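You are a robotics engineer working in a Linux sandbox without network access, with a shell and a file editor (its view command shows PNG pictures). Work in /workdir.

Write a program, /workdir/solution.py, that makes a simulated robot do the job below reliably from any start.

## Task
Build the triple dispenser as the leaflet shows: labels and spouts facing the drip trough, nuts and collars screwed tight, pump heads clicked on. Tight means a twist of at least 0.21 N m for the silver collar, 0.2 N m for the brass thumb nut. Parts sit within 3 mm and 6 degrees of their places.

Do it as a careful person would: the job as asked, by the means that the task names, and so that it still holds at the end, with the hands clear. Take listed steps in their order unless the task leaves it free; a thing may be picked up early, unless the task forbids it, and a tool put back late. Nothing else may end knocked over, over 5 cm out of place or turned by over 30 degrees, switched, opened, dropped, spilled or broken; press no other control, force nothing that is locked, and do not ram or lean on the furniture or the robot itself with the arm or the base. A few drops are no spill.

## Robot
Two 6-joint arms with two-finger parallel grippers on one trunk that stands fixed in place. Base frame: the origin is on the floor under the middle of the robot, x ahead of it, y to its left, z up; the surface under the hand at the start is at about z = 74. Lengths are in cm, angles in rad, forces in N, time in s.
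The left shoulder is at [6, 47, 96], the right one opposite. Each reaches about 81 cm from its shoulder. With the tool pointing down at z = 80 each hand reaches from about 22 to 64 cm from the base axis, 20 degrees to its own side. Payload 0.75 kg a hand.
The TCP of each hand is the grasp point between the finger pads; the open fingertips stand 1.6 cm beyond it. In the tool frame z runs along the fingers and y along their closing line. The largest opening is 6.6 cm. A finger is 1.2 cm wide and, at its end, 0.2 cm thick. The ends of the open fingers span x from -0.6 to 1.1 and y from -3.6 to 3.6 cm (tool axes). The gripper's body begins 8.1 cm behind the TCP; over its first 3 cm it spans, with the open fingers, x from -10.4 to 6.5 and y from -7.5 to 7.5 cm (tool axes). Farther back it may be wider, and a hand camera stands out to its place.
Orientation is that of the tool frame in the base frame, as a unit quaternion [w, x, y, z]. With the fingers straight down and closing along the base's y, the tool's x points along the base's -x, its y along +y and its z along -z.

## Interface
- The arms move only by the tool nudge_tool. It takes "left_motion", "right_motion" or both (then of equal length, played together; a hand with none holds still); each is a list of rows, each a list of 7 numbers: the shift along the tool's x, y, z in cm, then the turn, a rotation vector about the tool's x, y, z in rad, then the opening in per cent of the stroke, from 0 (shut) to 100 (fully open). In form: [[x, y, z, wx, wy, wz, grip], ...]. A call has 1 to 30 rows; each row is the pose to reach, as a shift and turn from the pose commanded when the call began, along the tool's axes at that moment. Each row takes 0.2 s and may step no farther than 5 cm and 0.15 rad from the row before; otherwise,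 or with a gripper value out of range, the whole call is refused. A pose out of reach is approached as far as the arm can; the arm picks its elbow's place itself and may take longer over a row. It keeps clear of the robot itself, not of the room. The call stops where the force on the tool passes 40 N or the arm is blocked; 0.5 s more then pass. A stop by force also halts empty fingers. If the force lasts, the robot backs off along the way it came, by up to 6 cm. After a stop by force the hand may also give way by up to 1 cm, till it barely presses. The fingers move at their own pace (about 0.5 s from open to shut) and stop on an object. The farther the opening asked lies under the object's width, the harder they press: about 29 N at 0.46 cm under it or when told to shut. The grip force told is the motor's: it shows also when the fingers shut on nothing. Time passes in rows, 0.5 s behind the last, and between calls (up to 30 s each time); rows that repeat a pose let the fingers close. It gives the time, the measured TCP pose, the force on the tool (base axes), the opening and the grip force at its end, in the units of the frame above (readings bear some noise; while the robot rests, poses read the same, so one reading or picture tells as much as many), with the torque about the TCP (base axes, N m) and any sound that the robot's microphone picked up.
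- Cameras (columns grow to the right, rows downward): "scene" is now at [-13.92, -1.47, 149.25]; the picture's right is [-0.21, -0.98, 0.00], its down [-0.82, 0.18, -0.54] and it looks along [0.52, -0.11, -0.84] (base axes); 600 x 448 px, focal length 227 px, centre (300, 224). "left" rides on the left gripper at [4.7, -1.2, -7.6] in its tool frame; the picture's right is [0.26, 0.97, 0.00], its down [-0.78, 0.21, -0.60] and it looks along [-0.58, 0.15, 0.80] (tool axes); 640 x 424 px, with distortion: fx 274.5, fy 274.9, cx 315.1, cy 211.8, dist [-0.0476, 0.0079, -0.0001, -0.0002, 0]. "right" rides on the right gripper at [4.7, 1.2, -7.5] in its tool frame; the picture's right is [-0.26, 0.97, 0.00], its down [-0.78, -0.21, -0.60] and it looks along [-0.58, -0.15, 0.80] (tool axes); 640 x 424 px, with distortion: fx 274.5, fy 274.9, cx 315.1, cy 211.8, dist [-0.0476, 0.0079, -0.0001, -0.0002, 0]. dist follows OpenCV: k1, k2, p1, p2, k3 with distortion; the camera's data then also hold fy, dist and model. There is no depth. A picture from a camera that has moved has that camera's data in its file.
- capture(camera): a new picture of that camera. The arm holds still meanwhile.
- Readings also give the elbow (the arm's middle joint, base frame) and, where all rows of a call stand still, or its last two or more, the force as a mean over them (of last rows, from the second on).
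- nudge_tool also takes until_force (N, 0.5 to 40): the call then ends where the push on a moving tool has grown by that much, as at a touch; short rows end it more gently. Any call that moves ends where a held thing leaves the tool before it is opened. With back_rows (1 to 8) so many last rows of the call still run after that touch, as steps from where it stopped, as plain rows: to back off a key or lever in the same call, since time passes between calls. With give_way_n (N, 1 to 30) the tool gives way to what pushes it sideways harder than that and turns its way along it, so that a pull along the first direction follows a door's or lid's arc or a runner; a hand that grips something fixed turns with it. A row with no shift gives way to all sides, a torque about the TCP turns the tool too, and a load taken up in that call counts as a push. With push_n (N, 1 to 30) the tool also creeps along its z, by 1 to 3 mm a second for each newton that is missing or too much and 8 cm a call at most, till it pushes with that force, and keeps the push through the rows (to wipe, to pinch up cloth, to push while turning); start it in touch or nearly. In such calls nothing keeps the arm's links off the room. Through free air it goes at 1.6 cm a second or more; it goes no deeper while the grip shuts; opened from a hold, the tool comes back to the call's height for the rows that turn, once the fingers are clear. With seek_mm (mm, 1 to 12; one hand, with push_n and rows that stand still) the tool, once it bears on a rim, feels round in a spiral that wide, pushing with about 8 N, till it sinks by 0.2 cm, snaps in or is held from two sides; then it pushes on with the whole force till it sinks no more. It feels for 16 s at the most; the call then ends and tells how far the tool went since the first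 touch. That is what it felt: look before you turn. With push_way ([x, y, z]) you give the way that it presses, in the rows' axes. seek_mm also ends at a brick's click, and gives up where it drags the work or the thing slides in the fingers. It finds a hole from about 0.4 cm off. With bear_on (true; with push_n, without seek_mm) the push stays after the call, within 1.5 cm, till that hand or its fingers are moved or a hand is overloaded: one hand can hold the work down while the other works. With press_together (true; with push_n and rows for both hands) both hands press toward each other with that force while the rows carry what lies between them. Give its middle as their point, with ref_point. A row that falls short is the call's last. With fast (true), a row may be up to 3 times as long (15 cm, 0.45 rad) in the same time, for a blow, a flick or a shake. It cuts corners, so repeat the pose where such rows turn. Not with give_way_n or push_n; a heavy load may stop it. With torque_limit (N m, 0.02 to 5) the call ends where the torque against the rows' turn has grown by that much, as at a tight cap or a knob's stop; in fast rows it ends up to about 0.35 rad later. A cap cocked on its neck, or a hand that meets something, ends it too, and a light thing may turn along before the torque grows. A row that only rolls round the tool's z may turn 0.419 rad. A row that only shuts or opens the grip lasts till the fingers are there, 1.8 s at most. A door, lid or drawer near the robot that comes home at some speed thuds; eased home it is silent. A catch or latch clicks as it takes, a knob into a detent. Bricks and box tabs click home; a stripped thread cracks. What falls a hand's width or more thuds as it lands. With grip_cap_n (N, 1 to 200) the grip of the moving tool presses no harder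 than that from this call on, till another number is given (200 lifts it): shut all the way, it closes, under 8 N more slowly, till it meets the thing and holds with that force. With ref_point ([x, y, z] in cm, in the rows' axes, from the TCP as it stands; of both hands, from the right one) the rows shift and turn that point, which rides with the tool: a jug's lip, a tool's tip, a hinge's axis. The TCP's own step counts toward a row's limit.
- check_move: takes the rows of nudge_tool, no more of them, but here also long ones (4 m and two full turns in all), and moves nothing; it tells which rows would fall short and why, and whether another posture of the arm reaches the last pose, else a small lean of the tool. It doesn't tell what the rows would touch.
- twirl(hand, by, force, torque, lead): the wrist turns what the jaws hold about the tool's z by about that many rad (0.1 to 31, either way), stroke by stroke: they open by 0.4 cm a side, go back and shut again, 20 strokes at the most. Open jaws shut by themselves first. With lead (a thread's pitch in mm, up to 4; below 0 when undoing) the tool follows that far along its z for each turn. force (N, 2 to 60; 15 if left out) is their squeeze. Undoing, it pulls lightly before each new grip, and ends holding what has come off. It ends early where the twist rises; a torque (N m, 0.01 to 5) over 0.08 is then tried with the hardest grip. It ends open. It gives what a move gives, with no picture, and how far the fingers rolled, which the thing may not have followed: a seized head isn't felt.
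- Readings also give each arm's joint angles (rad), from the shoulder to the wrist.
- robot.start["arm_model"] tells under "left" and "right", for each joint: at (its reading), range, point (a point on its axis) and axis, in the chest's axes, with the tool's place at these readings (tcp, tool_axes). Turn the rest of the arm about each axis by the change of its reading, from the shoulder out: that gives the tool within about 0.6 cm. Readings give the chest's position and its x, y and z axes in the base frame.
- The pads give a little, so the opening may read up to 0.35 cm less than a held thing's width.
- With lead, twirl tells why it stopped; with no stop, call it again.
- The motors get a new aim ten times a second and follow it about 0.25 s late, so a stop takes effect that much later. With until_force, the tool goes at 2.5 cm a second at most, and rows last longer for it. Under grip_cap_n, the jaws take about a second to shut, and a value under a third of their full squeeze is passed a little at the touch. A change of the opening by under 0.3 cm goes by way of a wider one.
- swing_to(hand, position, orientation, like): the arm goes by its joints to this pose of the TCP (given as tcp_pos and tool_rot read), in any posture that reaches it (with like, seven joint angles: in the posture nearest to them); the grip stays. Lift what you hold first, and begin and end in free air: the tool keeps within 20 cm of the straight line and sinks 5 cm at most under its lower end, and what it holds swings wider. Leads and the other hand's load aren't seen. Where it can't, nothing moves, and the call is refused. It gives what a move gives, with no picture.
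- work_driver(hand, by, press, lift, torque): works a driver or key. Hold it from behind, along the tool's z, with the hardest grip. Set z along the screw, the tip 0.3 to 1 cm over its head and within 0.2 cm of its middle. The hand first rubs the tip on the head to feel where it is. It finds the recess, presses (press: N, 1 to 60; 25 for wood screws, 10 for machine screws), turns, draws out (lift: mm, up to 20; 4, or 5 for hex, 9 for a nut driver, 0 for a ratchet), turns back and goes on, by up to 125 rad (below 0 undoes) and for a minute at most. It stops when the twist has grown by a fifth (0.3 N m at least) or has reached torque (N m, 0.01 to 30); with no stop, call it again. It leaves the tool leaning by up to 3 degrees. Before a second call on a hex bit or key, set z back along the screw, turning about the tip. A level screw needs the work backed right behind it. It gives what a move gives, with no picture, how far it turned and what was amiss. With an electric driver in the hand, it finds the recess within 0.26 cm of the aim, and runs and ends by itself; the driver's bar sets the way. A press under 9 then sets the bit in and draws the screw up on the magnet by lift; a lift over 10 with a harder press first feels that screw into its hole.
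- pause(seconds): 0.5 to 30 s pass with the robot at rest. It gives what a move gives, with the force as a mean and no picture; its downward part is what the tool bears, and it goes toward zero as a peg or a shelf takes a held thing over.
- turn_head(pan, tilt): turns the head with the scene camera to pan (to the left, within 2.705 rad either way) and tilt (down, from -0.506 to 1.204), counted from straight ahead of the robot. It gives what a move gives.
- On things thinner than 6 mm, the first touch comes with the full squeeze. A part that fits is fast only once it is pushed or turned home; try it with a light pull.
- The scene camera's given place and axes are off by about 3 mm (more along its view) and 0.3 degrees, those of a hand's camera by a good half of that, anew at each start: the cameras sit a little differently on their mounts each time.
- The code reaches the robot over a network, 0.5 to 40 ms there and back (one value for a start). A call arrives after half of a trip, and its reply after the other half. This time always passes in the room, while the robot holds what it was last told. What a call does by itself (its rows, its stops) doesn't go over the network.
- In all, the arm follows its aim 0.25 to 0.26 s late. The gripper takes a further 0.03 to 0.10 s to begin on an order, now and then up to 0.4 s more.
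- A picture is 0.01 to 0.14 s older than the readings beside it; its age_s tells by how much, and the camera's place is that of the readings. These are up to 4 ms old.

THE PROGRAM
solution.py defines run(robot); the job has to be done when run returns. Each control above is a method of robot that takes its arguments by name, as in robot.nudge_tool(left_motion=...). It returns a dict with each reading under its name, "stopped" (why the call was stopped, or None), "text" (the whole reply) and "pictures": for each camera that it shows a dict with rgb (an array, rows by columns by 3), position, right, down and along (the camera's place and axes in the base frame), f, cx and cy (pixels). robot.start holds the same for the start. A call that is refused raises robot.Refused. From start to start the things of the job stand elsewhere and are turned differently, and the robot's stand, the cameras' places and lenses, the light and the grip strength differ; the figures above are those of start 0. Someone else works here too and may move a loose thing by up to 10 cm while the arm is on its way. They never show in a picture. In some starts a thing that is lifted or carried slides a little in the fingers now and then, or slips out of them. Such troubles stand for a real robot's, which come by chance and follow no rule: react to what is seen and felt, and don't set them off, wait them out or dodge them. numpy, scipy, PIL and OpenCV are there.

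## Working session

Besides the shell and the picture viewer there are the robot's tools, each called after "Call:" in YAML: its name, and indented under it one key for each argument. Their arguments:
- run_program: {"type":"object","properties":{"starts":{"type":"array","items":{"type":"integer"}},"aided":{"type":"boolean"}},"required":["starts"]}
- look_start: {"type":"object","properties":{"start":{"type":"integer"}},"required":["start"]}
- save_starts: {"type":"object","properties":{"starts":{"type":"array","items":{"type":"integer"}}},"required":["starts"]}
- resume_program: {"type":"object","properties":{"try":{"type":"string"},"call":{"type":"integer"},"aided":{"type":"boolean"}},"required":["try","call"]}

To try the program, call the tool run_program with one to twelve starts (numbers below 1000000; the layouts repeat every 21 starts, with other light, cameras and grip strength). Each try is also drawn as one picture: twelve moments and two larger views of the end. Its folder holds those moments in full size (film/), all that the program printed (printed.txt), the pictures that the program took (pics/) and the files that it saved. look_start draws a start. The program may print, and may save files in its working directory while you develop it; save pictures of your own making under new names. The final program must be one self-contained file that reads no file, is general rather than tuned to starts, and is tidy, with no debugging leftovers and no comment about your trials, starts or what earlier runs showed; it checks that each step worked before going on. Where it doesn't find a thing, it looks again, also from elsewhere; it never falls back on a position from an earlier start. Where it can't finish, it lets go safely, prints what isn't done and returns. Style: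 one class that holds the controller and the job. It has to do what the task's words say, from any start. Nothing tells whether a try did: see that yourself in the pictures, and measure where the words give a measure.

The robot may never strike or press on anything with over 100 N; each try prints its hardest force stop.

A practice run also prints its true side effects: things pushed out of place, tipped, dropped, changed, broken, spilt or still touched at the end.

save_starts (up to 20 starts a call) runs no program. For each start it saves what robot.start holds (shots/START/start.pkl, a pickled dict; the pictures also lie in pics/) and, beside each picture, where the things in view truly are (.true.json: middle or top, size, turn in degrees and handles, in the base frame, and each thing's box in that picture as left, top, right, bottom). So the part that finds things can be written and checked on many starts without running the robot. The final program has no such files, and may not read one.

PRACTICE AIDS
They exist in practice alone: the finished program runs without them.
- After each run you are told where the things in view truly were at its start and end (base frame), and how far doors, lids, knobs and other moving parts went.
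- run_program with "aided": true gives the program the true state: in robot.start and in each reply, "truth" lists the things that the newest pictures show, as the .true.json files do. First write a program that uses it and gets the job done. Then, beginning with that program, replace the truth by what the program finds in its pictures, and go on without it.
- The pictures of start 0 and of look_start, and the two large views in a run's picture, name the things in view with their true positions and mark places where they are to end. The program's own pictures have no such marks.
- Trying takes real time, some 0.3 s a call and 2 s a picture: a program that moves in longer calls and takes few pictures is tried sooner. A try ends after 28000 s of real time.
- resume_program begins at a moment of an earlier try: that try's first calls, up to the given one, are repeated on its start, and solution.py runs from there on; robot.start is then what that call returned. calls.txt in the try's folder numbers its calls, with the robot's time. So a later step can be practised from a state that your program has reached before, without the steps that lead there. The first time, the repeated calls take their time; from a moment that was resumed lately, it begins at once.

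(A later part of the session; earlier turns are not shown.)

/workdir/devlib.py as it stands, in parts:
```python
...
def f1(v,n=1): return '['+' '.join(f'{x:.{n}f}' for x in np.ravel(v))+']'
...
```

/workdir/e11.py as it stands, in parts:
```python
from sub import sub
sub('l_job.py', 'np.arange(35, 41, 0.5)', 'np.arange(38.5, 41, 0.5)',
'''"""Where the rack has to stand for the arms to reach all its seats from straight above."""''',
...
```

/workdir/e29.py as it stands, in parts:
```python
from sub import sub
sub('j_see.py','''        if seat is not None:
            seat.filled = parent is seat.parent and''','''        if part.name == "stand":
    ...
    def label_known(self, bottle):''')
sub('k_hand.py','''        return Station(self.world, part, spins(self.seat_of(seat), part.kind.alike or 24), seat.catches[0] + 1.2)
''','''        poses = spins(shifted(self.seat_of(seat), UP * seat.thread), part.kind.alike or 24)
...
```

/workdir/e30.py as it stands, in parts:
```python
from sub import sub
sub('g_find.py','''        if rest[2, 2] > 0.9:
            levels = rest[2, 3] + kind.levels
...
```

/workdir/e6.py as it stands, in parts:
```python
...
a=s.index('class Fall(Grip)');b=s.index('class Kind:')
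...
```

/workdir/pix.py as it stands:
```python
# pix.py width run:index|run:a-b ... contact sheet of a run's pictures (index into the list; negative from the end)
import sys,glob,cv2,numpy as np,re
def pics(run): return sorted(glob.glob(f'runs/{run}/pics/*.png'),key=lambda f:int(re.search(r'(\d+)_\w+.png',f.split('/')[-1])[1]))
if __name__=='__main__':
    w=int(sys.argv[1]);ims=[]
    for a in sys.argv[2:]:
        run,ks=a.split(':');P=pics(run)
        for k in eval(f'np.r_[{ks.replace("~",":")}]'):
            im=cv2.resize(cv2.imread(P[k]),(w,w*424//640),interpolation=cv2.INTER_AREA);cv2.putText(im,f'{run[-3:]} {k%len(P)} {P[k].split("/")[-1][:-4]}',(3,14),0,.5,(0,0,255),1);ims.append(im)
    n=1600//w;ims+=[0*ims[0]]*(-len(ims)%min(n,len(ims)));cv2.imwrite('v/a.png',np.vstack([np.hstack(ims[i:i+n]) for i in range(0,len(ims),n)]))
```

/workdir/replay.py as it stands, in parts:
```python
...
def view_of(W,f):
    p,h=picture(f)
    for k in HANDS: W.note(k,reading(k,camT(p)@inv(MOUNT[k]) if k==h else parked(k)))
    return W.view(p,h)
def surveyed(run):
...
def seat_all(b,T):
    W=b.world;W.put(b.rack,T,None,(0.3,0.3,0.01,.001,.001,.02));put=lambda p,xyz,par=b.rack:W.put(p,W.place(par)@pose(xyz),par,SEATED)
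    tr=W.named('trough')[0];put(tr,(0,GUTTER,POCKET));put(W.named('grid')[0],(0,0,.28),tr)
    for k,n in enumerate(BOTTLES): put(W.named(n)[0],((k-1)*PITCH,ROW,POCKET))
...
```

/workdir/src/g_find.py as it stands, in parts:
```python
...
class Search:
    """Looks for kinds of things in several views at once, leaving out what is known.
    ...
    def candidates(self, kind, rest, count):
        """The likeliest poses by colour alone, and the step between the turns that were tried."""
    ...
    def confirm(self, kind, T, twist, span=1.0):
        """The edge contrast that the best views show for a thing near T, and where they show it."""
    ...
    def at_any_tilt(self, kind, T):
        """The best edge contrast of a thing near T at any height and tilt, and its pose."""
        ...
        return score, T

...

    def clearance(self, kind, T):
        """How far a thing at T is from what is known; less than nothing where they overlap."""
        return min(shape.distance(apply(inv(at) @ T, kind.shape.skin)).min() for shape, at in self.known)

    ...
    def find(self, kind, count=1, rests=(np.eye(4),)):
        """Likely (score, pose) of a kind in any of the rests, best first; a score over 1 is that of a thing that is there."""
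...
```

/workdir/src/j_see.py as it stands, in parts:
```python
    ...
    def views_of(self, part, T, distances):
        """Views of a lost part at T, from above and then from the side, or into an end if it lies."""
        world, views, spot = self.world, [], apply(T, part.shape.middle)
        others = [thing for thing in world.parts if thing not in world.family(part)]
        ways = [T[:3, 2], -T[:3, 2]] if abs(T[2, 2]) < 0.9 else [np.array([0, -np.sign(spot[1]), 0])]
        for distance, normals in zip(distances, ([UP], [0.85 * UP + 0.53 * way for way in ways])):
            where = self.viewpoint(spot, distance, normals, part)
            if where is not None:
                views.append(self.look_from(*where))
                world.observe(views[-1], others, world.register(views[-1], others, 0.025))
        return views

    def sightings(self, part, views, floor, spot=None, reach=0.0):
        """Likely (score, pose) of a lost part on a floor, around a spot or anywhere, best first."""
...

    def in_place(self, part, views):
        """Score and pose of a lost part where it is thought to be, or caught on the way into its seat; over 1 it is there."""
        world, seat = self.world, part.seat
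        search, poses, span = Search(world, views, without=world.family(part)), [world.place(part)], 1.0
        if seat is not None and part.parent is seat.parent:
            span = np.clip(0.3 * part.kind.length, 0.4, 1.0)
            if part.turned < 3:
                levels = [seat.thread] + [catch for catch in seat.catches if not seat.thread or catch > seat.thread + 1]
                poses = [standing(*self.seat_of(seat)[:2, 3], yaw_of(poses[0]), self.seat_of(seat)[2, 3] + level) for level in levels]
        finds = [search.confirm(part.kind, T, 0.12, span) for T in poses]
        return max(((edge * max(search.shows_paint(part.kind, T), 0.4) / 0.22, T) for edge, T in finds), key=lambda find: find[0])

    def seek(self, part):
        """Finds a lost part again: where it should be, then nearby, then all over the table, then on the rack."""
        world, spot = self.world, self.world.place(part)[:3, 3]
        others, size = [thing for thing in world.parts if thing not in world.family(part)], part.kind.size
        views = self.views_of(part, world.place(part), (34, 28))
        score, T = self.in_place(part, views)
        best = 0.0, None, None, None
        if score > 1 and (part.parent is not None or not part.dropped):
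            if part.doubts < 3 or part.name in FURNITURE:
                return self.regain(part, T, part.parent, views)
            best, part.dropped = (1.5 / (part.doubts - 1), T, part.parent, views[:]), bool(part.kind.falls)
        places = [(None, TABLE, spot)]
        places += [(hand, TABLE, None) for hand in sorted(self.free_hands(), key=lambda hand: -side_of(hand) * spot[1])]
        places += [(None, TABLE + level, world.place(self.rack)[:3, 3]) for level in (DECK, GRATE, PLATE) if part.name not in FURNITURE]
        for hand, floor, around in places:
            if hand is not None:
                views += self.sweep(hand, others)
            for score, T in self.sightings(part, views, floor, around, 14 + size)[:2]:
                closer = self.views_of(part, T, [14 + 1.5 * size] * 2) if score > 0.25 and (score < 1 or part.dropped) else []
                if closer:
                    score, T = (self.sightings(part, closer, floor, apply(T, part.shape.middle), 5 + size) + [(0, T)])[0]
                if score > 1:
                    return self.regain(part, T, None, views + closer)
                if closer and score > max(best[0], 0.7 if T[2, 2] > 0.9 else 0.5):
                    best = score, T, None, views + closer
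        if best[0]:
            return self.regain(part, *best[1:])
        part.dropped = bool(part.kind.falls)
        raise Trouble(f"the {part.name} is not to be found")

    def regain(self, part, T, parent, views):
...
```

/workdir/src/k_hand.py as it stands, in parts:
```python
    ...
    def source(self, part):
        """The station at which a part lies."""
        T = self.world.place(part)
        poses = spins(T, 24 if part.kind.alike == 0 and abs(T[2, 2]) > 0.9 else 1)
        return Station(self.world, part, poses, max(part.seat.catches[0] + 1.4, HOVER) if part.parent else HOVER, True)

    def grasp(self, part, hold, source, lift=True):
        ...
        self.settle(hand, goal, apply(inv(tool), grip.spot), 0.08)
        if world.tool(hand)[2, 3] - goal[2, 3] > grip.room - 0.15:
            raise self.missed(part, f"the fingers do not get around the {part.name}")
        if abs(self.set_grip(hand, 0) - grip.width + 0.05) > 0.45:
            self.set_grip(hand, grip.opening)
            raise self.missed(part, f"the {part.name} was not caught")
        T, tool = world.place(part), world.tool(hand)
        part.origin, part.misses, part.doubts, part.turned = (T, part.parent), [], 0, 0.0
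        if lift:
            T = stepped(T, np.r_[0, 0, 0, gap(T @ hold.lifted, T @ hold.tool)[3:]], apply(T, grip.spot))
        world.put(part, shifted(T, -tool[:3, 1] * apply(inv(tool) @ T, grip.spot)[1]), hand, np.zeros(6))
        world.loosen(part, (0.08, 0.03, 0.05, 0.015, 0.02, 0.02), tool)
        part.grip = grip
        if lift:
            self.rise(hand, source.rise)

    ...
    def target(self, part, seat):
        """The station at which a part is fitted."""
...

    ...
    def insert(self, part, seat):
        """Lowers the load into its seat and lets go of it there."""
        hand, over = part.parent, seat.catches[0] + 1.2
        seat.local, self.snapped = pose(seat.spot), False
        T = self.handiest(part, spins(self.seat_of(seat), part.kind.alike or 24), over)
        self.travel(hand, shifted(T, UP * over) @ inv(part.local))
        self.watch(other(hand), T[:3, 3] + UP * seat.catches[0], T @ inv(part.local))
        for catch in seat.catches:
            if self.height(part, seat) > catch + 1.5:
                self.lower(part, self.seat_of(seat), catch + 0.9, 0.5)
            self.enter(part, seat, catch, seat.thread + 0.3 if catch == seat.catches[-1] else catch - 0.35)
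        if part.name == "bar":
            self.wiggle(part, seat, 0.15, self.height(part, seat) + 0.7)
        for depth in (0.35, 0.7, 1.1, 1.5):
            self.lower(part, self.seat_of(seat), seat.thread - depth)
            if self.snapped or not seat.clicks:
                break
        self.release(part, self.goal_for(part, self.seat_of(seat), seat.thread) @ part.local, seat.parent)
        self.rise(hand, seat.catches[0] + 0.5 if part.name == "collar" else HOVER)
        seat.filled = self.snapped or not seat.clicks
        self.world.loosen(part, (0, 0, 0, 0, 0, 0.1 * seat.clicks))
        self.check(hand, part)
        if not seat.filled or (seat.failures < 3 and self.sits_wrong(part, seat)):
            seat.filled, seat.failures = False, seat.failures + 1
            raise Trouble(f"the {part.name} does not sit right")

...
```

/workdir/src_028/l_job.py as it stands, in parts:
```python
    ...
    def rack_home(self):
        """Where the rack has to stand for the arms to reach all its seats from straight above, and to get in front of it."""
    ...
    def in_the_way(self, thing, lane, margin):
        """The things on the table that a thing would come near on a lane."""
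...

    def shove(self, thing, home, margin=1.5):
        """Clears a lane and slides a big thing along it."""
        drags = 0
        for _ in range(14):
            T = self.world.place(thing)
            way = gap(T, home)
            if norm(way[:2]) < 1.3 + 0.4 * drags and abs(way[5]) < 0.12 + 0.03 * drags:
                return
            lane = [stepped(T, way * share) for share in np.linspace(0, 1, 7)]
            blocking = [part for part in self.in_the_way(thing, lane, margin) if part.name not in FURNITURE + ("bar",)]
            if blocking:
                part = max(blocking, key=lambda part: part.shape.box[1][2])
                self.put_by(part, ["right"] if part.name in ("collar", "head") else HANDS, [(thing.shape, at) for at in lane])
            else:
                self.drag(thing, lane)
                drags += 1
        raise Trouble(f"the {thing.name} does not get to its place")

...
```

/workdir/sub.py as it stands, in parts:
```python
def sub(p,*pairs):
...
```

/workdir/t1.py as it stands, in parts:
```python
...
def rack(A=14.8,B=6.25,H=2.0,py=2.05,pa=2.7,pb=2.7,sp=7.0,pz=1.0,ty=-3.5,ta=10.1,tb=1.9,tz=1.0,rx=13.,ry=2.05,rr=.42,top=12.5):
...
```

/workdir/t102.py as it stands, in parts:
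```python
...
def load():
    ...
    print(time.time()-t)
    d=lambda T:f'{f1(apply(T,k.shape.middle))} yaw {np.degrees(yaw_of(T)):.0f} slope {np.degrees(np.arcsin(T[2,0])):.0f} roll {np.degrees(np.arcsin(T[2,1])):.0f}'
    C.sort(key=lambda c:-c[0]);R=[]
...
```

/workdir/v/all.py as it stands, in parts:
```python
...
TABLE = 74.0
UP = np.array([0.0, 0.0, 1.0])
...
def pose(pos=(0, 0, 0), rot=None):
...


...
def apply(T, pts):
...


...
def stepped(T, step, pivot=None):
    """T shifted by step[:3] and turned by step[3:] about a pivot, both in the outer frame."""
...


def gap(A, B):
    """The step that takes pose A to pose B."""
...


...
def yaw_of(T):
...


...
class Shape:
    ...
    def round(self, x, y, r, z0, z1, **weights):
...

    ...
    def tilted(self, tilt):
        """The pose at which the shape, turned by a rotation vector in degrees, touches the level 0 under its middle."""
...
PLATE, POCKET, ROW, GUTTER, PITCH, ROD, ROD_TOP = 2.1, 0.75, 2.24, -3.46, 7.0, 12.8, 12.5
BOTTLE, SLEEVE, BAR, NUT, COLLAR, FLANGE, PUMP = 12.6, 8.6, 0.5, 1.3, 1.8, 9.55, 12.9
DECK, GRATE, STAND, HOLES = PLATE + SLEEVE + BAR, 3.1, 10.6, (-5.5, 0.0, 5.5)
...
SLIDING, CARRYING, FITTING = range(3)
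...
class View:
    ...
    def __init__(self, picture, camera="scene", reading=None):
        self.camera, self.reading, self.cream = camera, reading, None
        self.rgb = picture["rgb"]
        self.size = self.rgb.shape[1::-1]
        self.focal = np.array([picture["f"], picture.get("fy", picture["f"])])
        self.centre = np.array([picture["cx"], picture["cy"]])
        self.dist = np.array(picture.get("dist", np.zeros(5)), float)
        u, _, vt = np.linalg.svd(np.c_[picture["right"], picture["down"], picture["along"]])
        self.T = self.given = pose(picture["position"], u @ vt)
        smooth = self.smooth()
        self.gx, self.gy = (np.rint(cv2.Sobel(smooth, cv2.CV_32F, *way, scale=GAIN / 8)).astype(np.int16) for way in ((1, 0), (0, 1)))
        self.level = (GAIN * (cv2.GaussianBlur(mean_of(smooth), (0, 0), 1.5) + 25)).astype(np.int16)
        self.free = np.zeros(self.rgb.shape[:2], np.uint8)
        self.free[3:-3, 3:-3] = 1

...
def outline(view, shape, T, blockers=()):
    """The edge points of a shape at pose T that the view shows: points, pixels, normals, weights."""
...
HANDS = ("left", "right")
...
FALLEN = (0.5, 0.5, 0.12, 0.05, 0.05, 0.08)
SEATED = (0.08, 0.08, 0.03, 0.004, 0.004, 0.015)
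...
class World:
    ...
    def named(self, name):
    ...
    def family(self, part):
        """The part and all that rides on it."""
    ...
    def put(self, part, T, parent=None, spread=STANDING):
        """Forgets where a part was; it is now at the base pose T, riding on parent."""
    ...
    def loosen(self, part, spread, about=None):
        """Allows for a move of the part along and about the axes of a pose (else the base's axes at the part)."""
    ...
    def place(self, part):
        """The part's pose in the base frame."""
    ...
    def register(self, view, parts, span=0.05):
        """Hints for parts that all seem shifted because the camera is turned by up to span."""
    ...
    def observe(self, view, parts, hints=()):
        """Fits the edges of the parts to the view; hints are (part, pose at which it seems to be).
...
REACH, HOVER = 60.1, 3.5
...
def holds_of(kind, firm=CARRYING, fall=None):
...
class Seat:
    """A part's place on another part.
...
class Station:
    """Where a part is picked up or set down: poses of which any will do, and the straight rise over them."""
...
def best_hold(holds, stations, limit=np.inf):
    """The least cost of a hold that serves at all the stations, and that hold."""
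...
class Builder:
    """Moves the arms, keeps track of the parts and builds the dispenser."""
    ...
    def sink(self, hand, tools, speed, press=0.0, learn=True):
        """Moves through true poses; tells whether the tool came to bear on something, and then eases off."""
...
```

View /workdir/v/a.png

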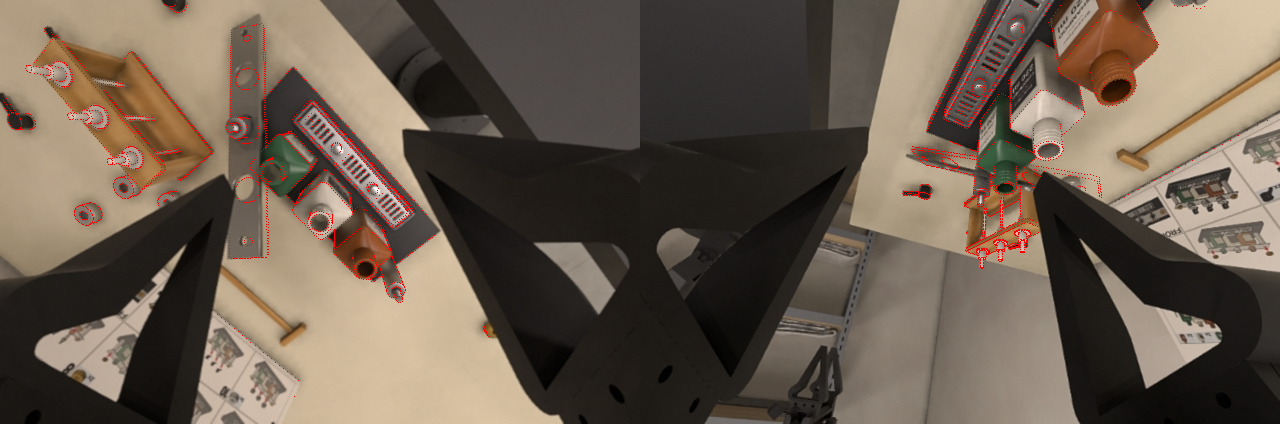

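```bash
cd /workdir; cat > e31.py <<'E'
from sub import sub
sub('g_find.py','''    def clearance(self, kind, T):''','''    def propped(self, kind):
        """The likeliest pose of a long thing that lies across the bottles, or leans on something with one end on the table."""
        rests = [kind.shape.tilted((0, slope, 0)) for slope in range(12, 50, 7)] + [pose(UP * (POCKET + BOTTLE))]
        finds = [(colour, *self.confirm(kind, T, 0.1))
                 for rest in rests for colour, T in self.candidates(kind, rest, 3)[0] if self.clearance(kind, T) < 1.2]
        return max(finds, key=lambda find: find[0] * find[1] ** 2, default=[None])[-1]

    def clearance(self, kind, T):''')
sub('j_see.py','''if abs(T[2, 2]) < 0.9 else [np.array([0, -np.sign(spot[1]), 0])]''','''if abs(T[2, 2]) < 0.6 else [np.array([0, -np.sign(spot[1]), 0])]''',
'''    def seek(self, part):
        """Finds a lost part again: where it should be, then nearby, then all over the table, then on the rack."""''',
'''    def caught_up(self, part, views):
        """Score, pose, parent and views of a lost long part that other things hold off the table."""
        T = Search(self.world, views, without=[part]).propped(part.kind)
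        closer = [] if T is None else self.views_of(part, T, (34, 34))
        if len(closer) < 2:
            return 0.0, None, None, None
        score, T = Search(self.world, closer, without=[part]).at_any_tilt(part.kind, T)
        return (score > 0.5) * (score / 0.56) ** 3, T, None, views + closer

    def seek(self, part):
        """Finds a lost part again: where it should be, then nearby, then all over the table, then on other things."""''',
'''        if best[0]:
''','''        if part.name == "bar":
            best = max(best, self.caught_up(part, views), key=lambda find: find[0])
        if best[0]:
''')
sub('k_hand.py','''        return Station(self.world, part, poses, max(part.seat.catches[0] + 1.4, HOVER) if part.parent else HOVER, True)
''','''        hangs = part.name == "bar" and T[2, 3] > TABLE + 5
        rise = part.seat.catches[0] + 1.4 if part.parent else hangs * (TABLE + 16.5 - T[2, 3])
        return Station(self.world, part, poses, max(rise, HOVER), True)
''','''        if lift:
            self.rise(hand, source.rise)
''','''        if lift:
            if part.name == "bar" and T[2, 2] < 0.95:
                # A steep bar would clamp whatever stands in one of its holes.
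                self.sink(hand, [stepped(tool, 0.5 * np.r_[UP, np.cross(T[:3, 2], UP)], T[:3, 3])], 0.4, learn=False)
            self.rise(hand, source.rise)
''')
E
PYTHONPATH=. python3 e31.py; cat > t103.py <<'E'
from t102 import *
W,V=load();bar=W.named('bar')[0];k=bar.kind;b=Builder.__new__(Builder);b.world=W;b.rack=W.parts[0];b.lost=[];b.grip={h:100. for h in HANDS}
d=lambda T:f'{f1(apply(T,k.shape.middle))} yaw {np.degrees(yaw_of(T)):.0f} slope {np.degrees(np.arcsin(T[2,0])):.0f} roll {np.degrees(np.arcsin(T[2,1])):.0f}'
t=time.time()
if sys.argv[1]=='a':
  for pair in ((103,104),(115,116),(117,118),(119,120),(121,122)):
    print(pair,[(fl,[round(s,2) for s,T in b.sightings(bar,[V[i] for i in pair],TABLE+fl,(39,-22),19)[:1]]) for fl in (0,DECK,GRATE,PLATE)])
else:
  T=Search(W,[V[i] for i in range(103,115)],without=[bar]).propped(k);print(d(T),time.time()-t)
  for pair in ((119,120),(103,104)):
    s,at=Search(W,[V[i] for i in pair],without=[bar]).at_any_tilt(k,T);W.put(bar,at,None,FALLEN)
    seat=bar.seat=Seat(b.rack, (0, ROW, DECK - BAR), [POCKET + BOTTLE - DECK + BAR, ROD_TOP - DECK + BAR]);src=b.source(bar)
    for st,hs in (([src,b.target(bar,seat)],holds_of(k,FITTING)),([src],holds_of(k)),([src],holds_of(k,SLIDING))):
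        c,h=best_hold(hs,st);print(round(c,1),h and (h.hand,h.grip.spot,h.pitch,h.grip.firm),src.rise)
print(time.time()-t)
E
python3 t103.py a > v/o1.txt & python3 t103.py b; wait; cat v/o1.txt
```

```text
[39.8 -21.4 80.6] yaw -128 slope -26 roll 0 11.316327571868896
0.4 ('right', array([0. , 0. , 0.3]), 0, 2) 9.093810057754922
0.4 ('right', array([0. , 0. , 0.3]), 0, 2) 9.093810057754922
0.1 ('right', array([-13.3,   0. ,   0.3]), 0, 0) 9.093810057754922
0.7 ('right', array([0. , 0. , 0.3]), 0, 2) 9.671036958591856
0.6 ('right', array([0. , 0. , 0.3]), 0, 2) 9.671036958591856
0.1 ('right', array([-13.3,   0. ,   0.3]), 0, 0) 9.671036958591856
19.692461013793945
(103, 104) [(0, [np.float64(0.3)]), (11.2, [np.float64(0.29)]), (3.1, [np.float64(0.94)]), (2.1, [np.float64(0.98)])]
(115, 116) [(0, [np.float64(0.17)]), (11.2, [np.float64(0.12)]), (3.1, [np.float64(0.66)]), (2.1, [np.float64(0.57)])]
(117, 118) [(0, [np.float64(0.19)]), (11.2, [np.float64(0.18)]), (3.1, [np.float64(0.73)]), (2.1, [np.float64(0.52)])]
(119, 120) [(0, [np.float64(0.17)]), (11.2, [np.float64(0.1)]), (3.1, [np.float64(0.77)]), (2.1, [np.float64(0.69)])]
(121, 122) [(0, [np.float64(0.17)]), (11.2, [np.float64(0.1)]), (3.1, [np.float64(0.66)]), (2.1, [np.float64(0.6)])]
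9.054715394973755
```

```bash
cd /workdir; ls runs/028_start107 runs/028_start107/film; rm -f v/a.png; python3 - <<'E'
import cv2,glob,numpy as np
rows=[]
for r in ('106','107'):
    f=sorted(glob.glob(f'runs/028_start{r}/film/*.png'));print(cv2.imread(f[0]).shape)
    rows.append(np.hstack([cv2.resize(cv2.imread(f[i]),(533,400),interpolation=cv2.INTER_AREA) for i in ((0,8,11) if r=='106' else (0,10,11))]))
cv2.imwrite('v/a.png',np.vstack(rows))
E
```

```text
runs/028_start107:
calls.txt
film
film.png
pics
printed.txt
solution.py

runs/028_start107/film:
00_0s.png
01_51s.png
02_91s.png
03_160s.png
04_223s.png
05_345s.png
06_483s.png
07_714s.png
08_836s.png
09_1031s.png
10_1208s.png
11_1462s.png
(400, 640, 3)
(400, 640, 3)
```

View /workdir/v/a.png

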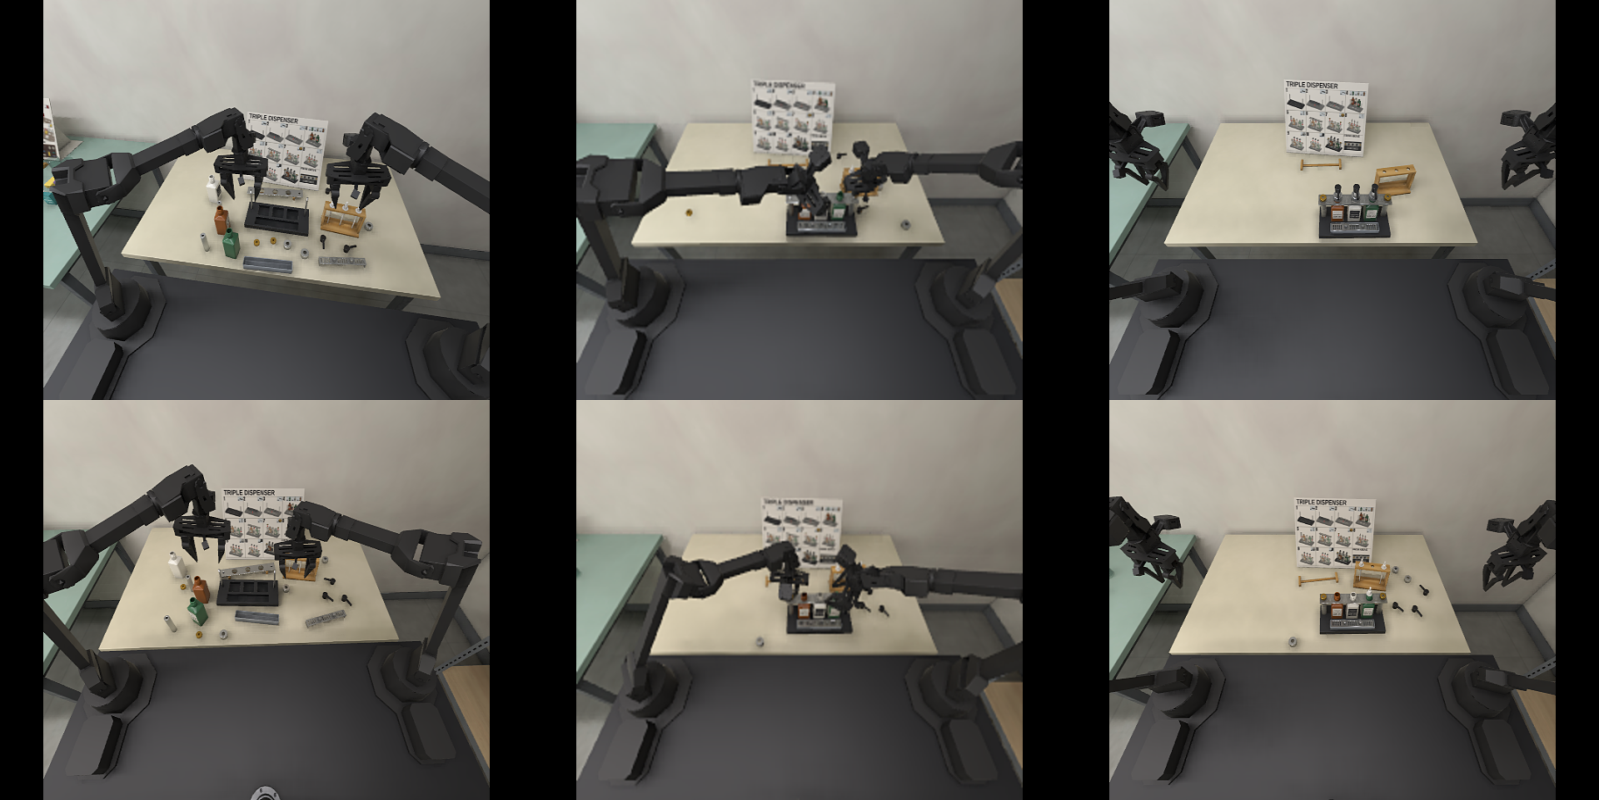

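```bash
cd /workdir; python3 - <<'E'
from pix import pics
P=pics('028_start106');print(len(P),' '.join(f"{i}:{f.split('/')[-1].replace('_right.png','r').replace('_left.png','l')}" for i,f in enumerate(P) if 190<i<330 and i%3==0))
E
rm -f v/a.png; python3 pix.py 266 028_start106:205~295~3
```

```text
401 192:912r 195:928r 198:933r 201:956r 204:975r 207:988r 210:999l 213:1007l 216:1026l 219:1031l 222:1055l 225:1080l 228:1102r 231:1109r 234:1117r 237:1124r 240:1131r 243:1138r 246:1145r 249:1152r 252:1159r 255:1165r 258:1181l 261:1191r 264:1200r 267:1216r 270:1232l 273:1247r 276:1252r 279:1268r 282:1278r 285:1287r 288:1298l 291:1309r 294:1325r 297:1338l 300:1347l 303:1356r 306:1364r 309:1374l 312:1383r 315:1400r 318:1418r 321:1433r 324:1439r 327:1448l
```

View /workdir/v/a.png

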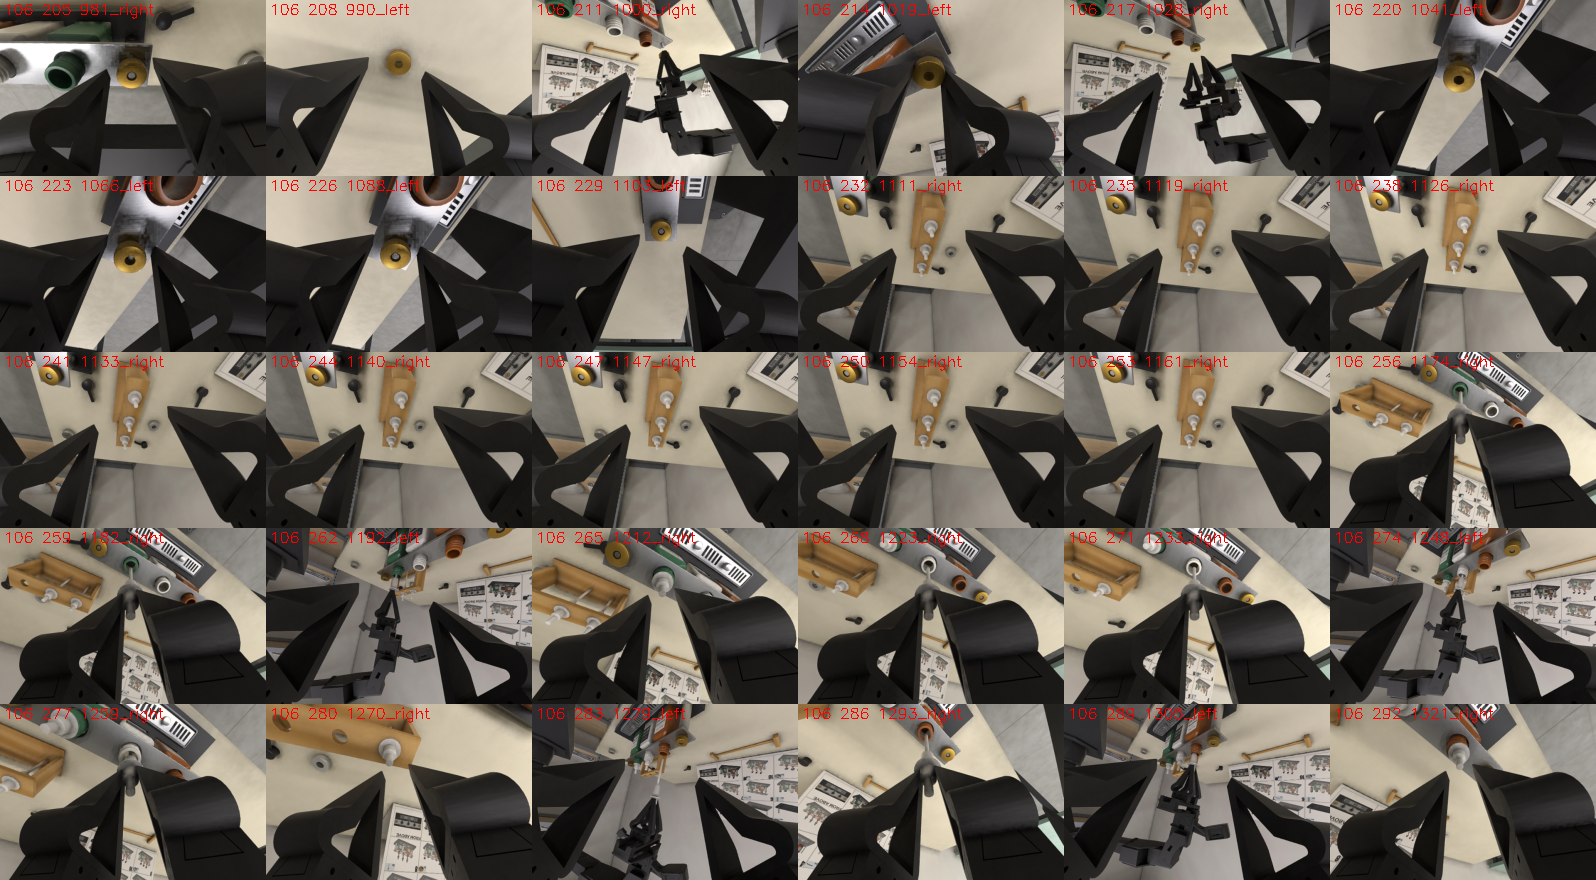

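```bash
cd /workdir; rm -f v/a.png; python3 pix.py 533 028_start106:230,233,251,254,255,231; sed -n 333,384p src/f_world.py; grep -n "^def outline" -A22 src/d_view.py; grep -n "^def match" -A24 src/d_view.py
```

```text
    def observe(self, view, parts, hints=()):
        """Fits the edges of the parts to the view; hints are (part, pose at which it seems to be).

        Gives for each part in view the share of its edges that were found and their weight.
        """
        camera = self.aim(view)
        start = self.mean.copy()
        if hints:
            terms = []
            for part, seems in hints:
                T = self.place(part)
                points, _, normals, weights = outline(view, part.shape, seems)
                slope = pull(view, points, normals, view.T[:3, 3])
                offsets = slope @ carry(np.eye(3), T[:3, 3], view.T[:3, 3]) @ gap(T, seems)
                terms.append((self.sway(part, view.T[:3, 3]) - camera, slope, offsets, weights * 20 / (weights.sum() + 20)))
            self.weigh(terms, start)
        edges, found, terms = {}, {}, []
        for turn_no, limit in enumerate((6, 4, 3, 2, 1.6)):
            camera, eye, terms = self.aim(view), view.T[:3, 3], []
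            for part in parts:
                T = self.place(part)
                if turn_no in (0, 2):
                    points, _, normals, weights = outline(view, part.shape, T)
                    if weights.sum() >= 3:
                        points, _, normals, weights = outline(view, part.shape, T, self.blockers(view, part))
                    some = slice(None, None, 1 + len(points) // 250)
                    edges[part] = apply(inv(T), points[some]), normals[some], weights[some] * some.step
                local, normals, weights = edges[part]
                if weights.sum() < 3:
                    continue
                points = apply(T, local)
                slope, sway = pull(view, points, normals, eye), self.sway(part, eye) - camera
                scale = view.focal[0] / norm(points.mean(0) - eye)
                doubt = np.sqrt(np.median(((slope @ (sway @ self.cov @ sway.T)) * slope).sum(1)))
                reach = float(np.clip(2.5 * doubt, 1.6, limit * max(1, scale / 16)))
                offsets, clear = view.nearest_edges(view.project(points), normals, reach)
                good = weights * clear / (1 + (offsets / (0.55 * reach)) ** 2) ** 2
                found[part] = good.sum() / weights.sum(), weights.sum()
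                if found[part][0] > (0.1 if turn_no < 3 else 0.25):
                    noise = 0.35 ** 2 + (0.015 * scale) ** 2
                    terms.append((sway, slope, offsets, good / noise * 25 / (good.sum() + 25)))
            gain = self.weigh(terms, start)
        if terms:
            self.cov = self.cov - gain
            self.cov = (self.cov + self.cov.T) / 2
        for part in self.parts:
            part.local = stepped(part.local, self.mean[part.slot])
            self.mean[part.slot] = 0
        self.aim(view)
        return found

    def read_labels(self, view):
147:def outline(view, shape, T, blockers=()):
148-    """The edge points of a shape at pose T that the view shows: points, pixels, normals, weights."""
149-    eye = view.T[:3, 3]
150-    local_eye = apply(inv(T), eye)
151-    local, tangents, weights = shape.edges(local_eye)
152-    points = apply(T, local)
153-    seen = apply(inv(view.T), points)
154-    pixels = view.pixels(seen)
155-    ahead = view.pixels(seen + 0.02 * tangents @ (view.T[:3, :3].T @ T[:3, :3]).T) - pixels
156-    length = np.hypot(*ahead.T)
157-    keep = np.flatnonzero((seen[:, 2] > 1) & view.shows(pixels) & (length > 1e-4))
158-    if len(shape.solids) and len(keep):
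159-        keep = keep[~shape.hides(local_eye, local[keep])]
160-    for other, at in blockers:
161-        if len(keep):
162-            back = inv(at)
163-            keep = keep[~other.hides(apply(back, eye), apply(back, points[keep]), -0.05)]
164-    normals = np.c_[-ahead[keep, 1], ahead[keep, 0]] / length[keep, None]
165-    slant = np.minimum(1, length[keep] * seen[keep, 2] / (0.02 * view.focal[0]) * 1.5)
166-    return points[keep], pixels[keep], normals, weights[keep] * slant
167-
168-
169-def pull(view, points, normals, pivot):
177:def match(view, edges, steps, pivot):
178-    """Tries every sum of one multiple of each (step, count) on an outline.
179-
180-    Gives the edge contrast at the best of them, and that step about the pivot.
181-    """
182-    points, pixels, normals, weights = edges
183-    if weights.sum() < 4:
184-        return 0.0, np.zeros(6)
185-    some = np.searchsorted(np.cumsum(weights), (np.arange(96) + 0.5) / 96 * weights.sum())
186-    points, pixels, normals = points[some], pixels[some], normals[some]
187-    tries = np.stack(np.meshgrid(*(np.arange(-n, n + 1) for _, n in steps)), -1).reshape(-1, len(steps))
188-    moves = np.array([view.project(points + s[:3] + np.cross(s[3:], points - pivot)) - pixels for s, _ in steps], np.float32)
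189-    col, row = (np.clip(tries.astype(np.float32) @ moves[..., k] + (pixels[:, k] + 0.5).astype(np.float32),
190-                        0, view.size[k] - 1).astype(np.int32) for k in (0, 1))
191-    bins = np.round(np.arctan2(normals[:, 1], normals[:, 0]) / np.pi * BINS).astype(np.int32) % BINS
192-    spots = row * view.size[0] + col
193-    contrast = view.ridges.ravel()[spots + bins * view.free.size].sum(1) / 255
194-    score = contrast / np.maximum(view.free.ravel()[spots].sum(1), 0.75 * len(some))
195-    best = (score * (1 - 0.04 * ((tries / [max(n, 1) for _, n in steps]) ** 2).sum(1))).argmax()
196-    return float(score[best]), tries[best] @ np.array([s for s, _ in steps])
197-
198-
199-def slide(view, kind, T, span, twist, edges):
200-    """Score and pose of a thing with these edges that may have moved by span and turned by twist on its level."""
201-    cell = max(1.3 * norm(T[:3, 3] - view.T[:3, 3]) / view.focal[0], span / 18)
```

View /workdir/v/a.png

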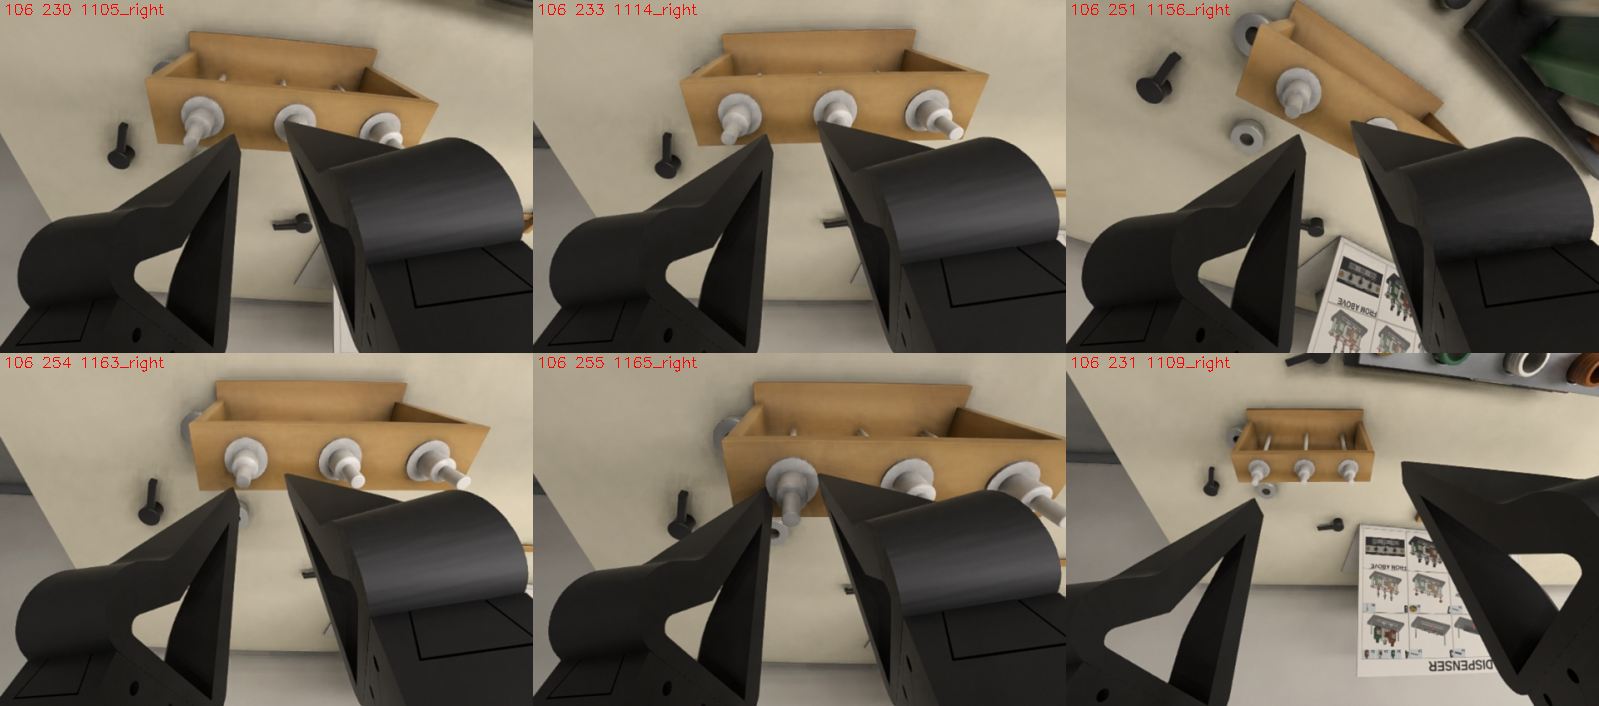

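```bash
cd /workdir; rm -f v/a.png; python3 - <<'E'
import cv2,glob,numpy as np
ims=[]
for r in ('106','107'):
    for f in sorted(glob.glob(f'runs/028_start{r}/film/*.png')):
        im=cv2.resize(cv2.imread(f)[160:280,250:410],(266,200),interpolation=cv2.INTER_CUBIC);cv2.putText(im,r+' '+f.split('/')[-1][:-4],(3,14),0,.5,(0,0,255),1);ims.append(im)
cv2.imwrite('v/a.png',np.vstack([np.hstack(ims[i:i+6]) for i in range(0,24,6)]))
E
```

```text
(no output)
```

View /workdir/v/a.png

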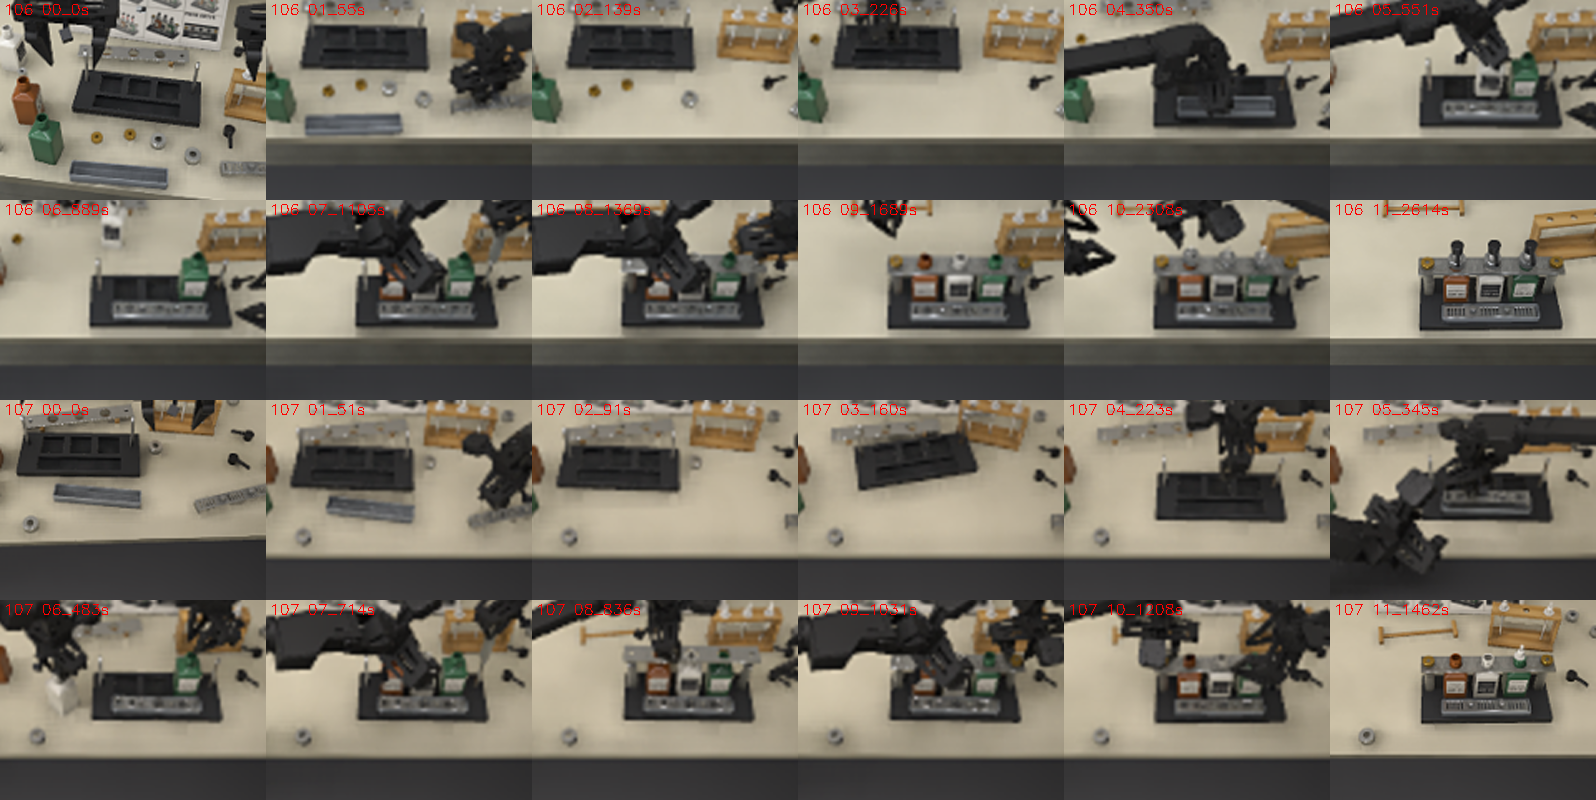

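```bash
cd /workdir; cat > e32.py <<'E'
from sub import sub
sub('j_see.py','''        """Score and pose of a lost part where it is thought to be, or''','''        """Score and pose of a lost part about where it is thought to be, or''',
'''        finds = [search.confirm(part.kind, T, 0.12, span) for T in poses]
''','''        finds = [search.confirm(part.kind, T, 0.12, span) for T in poses]
        if part.parent is None and part.kind.length > 5 and not any(kin.fitted or kin.dropped for kin in world.family(part)):
            # A long thing that has been moved along itself still matches much of its old outline.
            nearby = self.sightings(part, views, TABLE, poses[0][:3, 3], 14 + part.kind.size)
            finds += [(0.9 * search.confirm(part.kind, T, 0.12)[0], T) for score, T in nearby if score > 1]
''')
sub('l_job.py','''    def shove(self, thing, home, margin=1.5):''','''    def lane(self, thing, way):
        """Poses along which a thing makes a step: straight, or sideways later if that keeps it off the pumps' stand."""
        T, stand = self.world.place(thing), self.world.named("stand")[0]
        lanes = [[stepped(T, way * share ** np.r_[1, bend, 1, 1, 1, 1]) for share in np.linspace(0, 1, 7)] for bend in (1, 1.6, 2.4, 3.6)]
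        return min(lanes, key=lambda lane: sum(stand in self.in_the_way(thing, lane, margin) for margin in (0.2, 0.9, 1.8)))

    def shove(self, thing, home, margin=1.5):''','''            T = self.world.place(thing)
            way = gap(T, home)
''','''            way = gap(self.world.place(thing), home)
''','''            lane = [stepped(T, way * share) for share in np.linspace(0, 1, 7)]
''','''            lane = self.lane(thing, way)
''')
E
PYTHONPATH=. python3 e32.py; cat > t104.py <<'E'
from replay import *
run=sys.argv[1];b,W,P=surveyed('028_start'+run);st=W.named('stand')[0];way=gap(W.place(b.rack),b.rack_home())
print('lane',[f1(T[:2,3]) for T in b.lane(b.rack,way)],[p.name for p in b.in_the_way(b.rack,b.lane(b.rack,way),1.5)])
seat_all(b,b.rack_home());W.put(W.named('bar')[0],W.place(b.rack)@pose((0,ROW,DECK-BAR)),b.rack,SEATED);W.loosen(b.rack,(1,1,0,0,0,.05))
W.parts=[p for p in W.parts if p.name not in('nut','collar')];ix=(231,232) if run=='106' else None
if ix is None:
    W.parts.remove(W.named('pump')[0]);n=len(P);z=[json.load(open(f[:-3]+'json'))['position'][2] for f in P];i=max(range(n-14,n-6),key=lambda i:z[i]);ix=(i,i+1);print(np.round(z[-14:]))
others=[p for p in W.parts if p not in W.family(st)];views=[]
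for i in ix: v=view_of(W,P[i]);W.observe(v,others,W.register(v,others,0.05));views.append(v)
t=time.time();s,T=b.in_place(st,views);print(run,f1(W.place(st)[:2,3]),s,f1(T[:2,3]),time.time()-t);b.lost=[st];b.regain(st,T,None,views);print([f1(W.place(p)[:3,3]) for p in W.family(st)])
E
python3 t104.py 106 > v/o1.txt 2>&1 & python3 t104.py 107; wait; cat v/o1.txt; cat dry.py | head -70
```

```text
[]
lane ['[45.5 7.4]', '[43.9 4.6]', '[42.4 1.8]', '[40.9 -1.0]', '[39.3 -3.7]', '[37.8 -6.5]', '[36.3 -9.3]'] ['trough', 'grid', 'collar']
[104.  98. 110. 105.  97. 110. 105.  98.  87.  84.  85.  96.  93. 103.]
107 [56.2 -19.4] 2.059830426739713 [54.8 -24.0] 0.44020795822143555
['[54.8 -24.0 74.0]', '[55.0 -29.5 75.1]', '[54.5 -18.5 75.1]']
[]
lane ['[52.1 4.0]', '[49.5 3.8]', '[46.8 3.0]', '[44.2 1.5]', '[41.5 -1.0]', '[38.9 -4.6]', '[36.3 -9.3]'] ['trough', 'grid', 'nut', 'nut', 'head', 'collar', 'collar']
106 [52.3 -25.3] 1.9336303882330683 [52.2 -28.5] 0.42899179458618164
['[52.2 -28.6 74.0]', '[52.5 -34.1 75.0]', '[52.2 -28.6 75.0]', '[51.8 -23.1 75.1]']
import os;os.environ['OMP_NUM_THREADS']=os.environ['OPENBLAS_NUM_THREADS']='1'
from t8 import *
import time,traceback
class Dry(Builder):
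    """kinematic dry run of the planner"""
    def __init__(s,n):
        s.world=W=World();s.aim={};s.grip={h:100. for h in HANDS};s.learned={h:np.zeros((2,6)) for h in HANDS};s.out=[];s.rows=s.looks=0;s.adrift=set();s.ways={h:np.zeros(6) for h in HANDS};s.lost=[];s.snapped=False;s.watching=None
        for h in HANDS: s.jump(h,parked(h))
        tr={}
        for f in glob.glob(f'shots/{n}/pics/*.true.json'):
            d=json.load(open(f));d=d if isinstance(d,list) else d.get('things',d)
            for t in d: tr[(t['name'],tuple(np.round(t['centre'],0)))]=t
        ws=sorted(f for k in range(n,400,21) for f in glob.glob(f'runs/*_start{k}/world.pkl'))
        seen=pickle.load(open(ws[-1],'rb')) if ws else []
        its=items_of(list(tr.values()));W.table=np.array([[22,-62],[22,62],[100,62],[100,-62.]])
        for k,T,_ in seen:
            if k=='table': W.table=T
            elif k=='leaflet' or k in('nut','collar','head','sleeve') and not any(norm(gap(T,X)[:2])<2 for _,X in its) and sum(a==k for a,_ in its)<STOCK[k!='nut'][k]: its.append((k,T))
        P=[T for k,T in its if k=='pump'];mid=np.mean([T[:3,3] for T in P],0);st=W.add(KINDS['stand'],standing(*mid[:2],yaw_of(P[0])))
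        for k,T in its:
            if k not in('pump','leaflet'): T[2,3]=TABLE+1.4*(k=='bar')
            p=W.add(KINDS[k],T,st if k=='pump' else None);p.faces[0]=3
            if k=='bar': W.add(KINDS['rest'],shifted(T,-1.4*UP))
        s.rack=W.named('rack')[0]
    def jump(s,h,T,w=None):
        r=Reading.__new__(Reading);r.pose=T;r.force=np.zeros(3);r.joints=joints_for(h,T);r.width=s.grip[h]*OPEN/100 or (s.want if w is None else w);s.world.note(h,r);s.aim[h]=T
    def drive(s,h,targets,learn=True,**o): s.jump(h,tool_at(h,targets[-1]));s.rows+=len(targets)+3;return dict(stopped=None)
    def play(s,h,aims,**o): s.jump(h,s.world.readings[h].pose);s.rows+=6
    def look(s,h,part=None): s.rows+=1;s.looks+=1;return True
    def anchor(s,h): pass
    def roll(s,h,to,pace=.41,**o):
        q=s.joints(h).copy();s.rows+=abs(to-q[5])/pace+3;q[5]=to
        if pace>.1 or 1: s.jump(h,tool_at(h,q))
        return 'torque' if o and s.height(*s.sc)<.01 else ''
    def lower(s,part,T,height,*a): s.snapped=True;return super().lower(part,T,max(height,s.floor),*a) or height<s.floor
    def sits_wrong(s,*a): return False
    def seems_in(s,*a): return True
    def insert(s,part,seat): s.floor=seat.thread;super().insert(part,seat)
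    def screw(s,part,seat): s.sc=part,seat;s.want=part.kind.grips[0].width;super().screw(part,seat)
    def watch(s,h,*a):
        super().watch(h,*a)
        if not s.watching: s.out.append('NOWIT')
    def park(s,h): s.out.append('P');super().park(h)
    def grasp(s,part,hold,source,*a):
        s.floor=0;s.want=hold.grip.width;s.out.append(f'{part.name[:4]}:{hold.hand[0]}{hold.pitch}'+'^'*(not np.allclose(hold.tool,hold.lifted)));super().grasp(part,hold,source,*a)
    def set_down(s,part,poses): super().set_down(part,poses);s.out[-1]+='>'+str(s.world.place(part)[:2,3].round().astype(int).tolist()).replace(' ','')
    def recover(s,t): raise t
if __name__=='__main__':
    for n in map(int,sys.argv[1:]):
        b=Dry(n);t=time.process_time()
        try: b.assemble()
        except Trouble as e: b.out.append('!!! '+str(e))
        print(n,*b.out,f'| {b.rows*.2:.0f}s looks {b.looks} cpu {time.process_time()-t:.0f}',flush=True)
```

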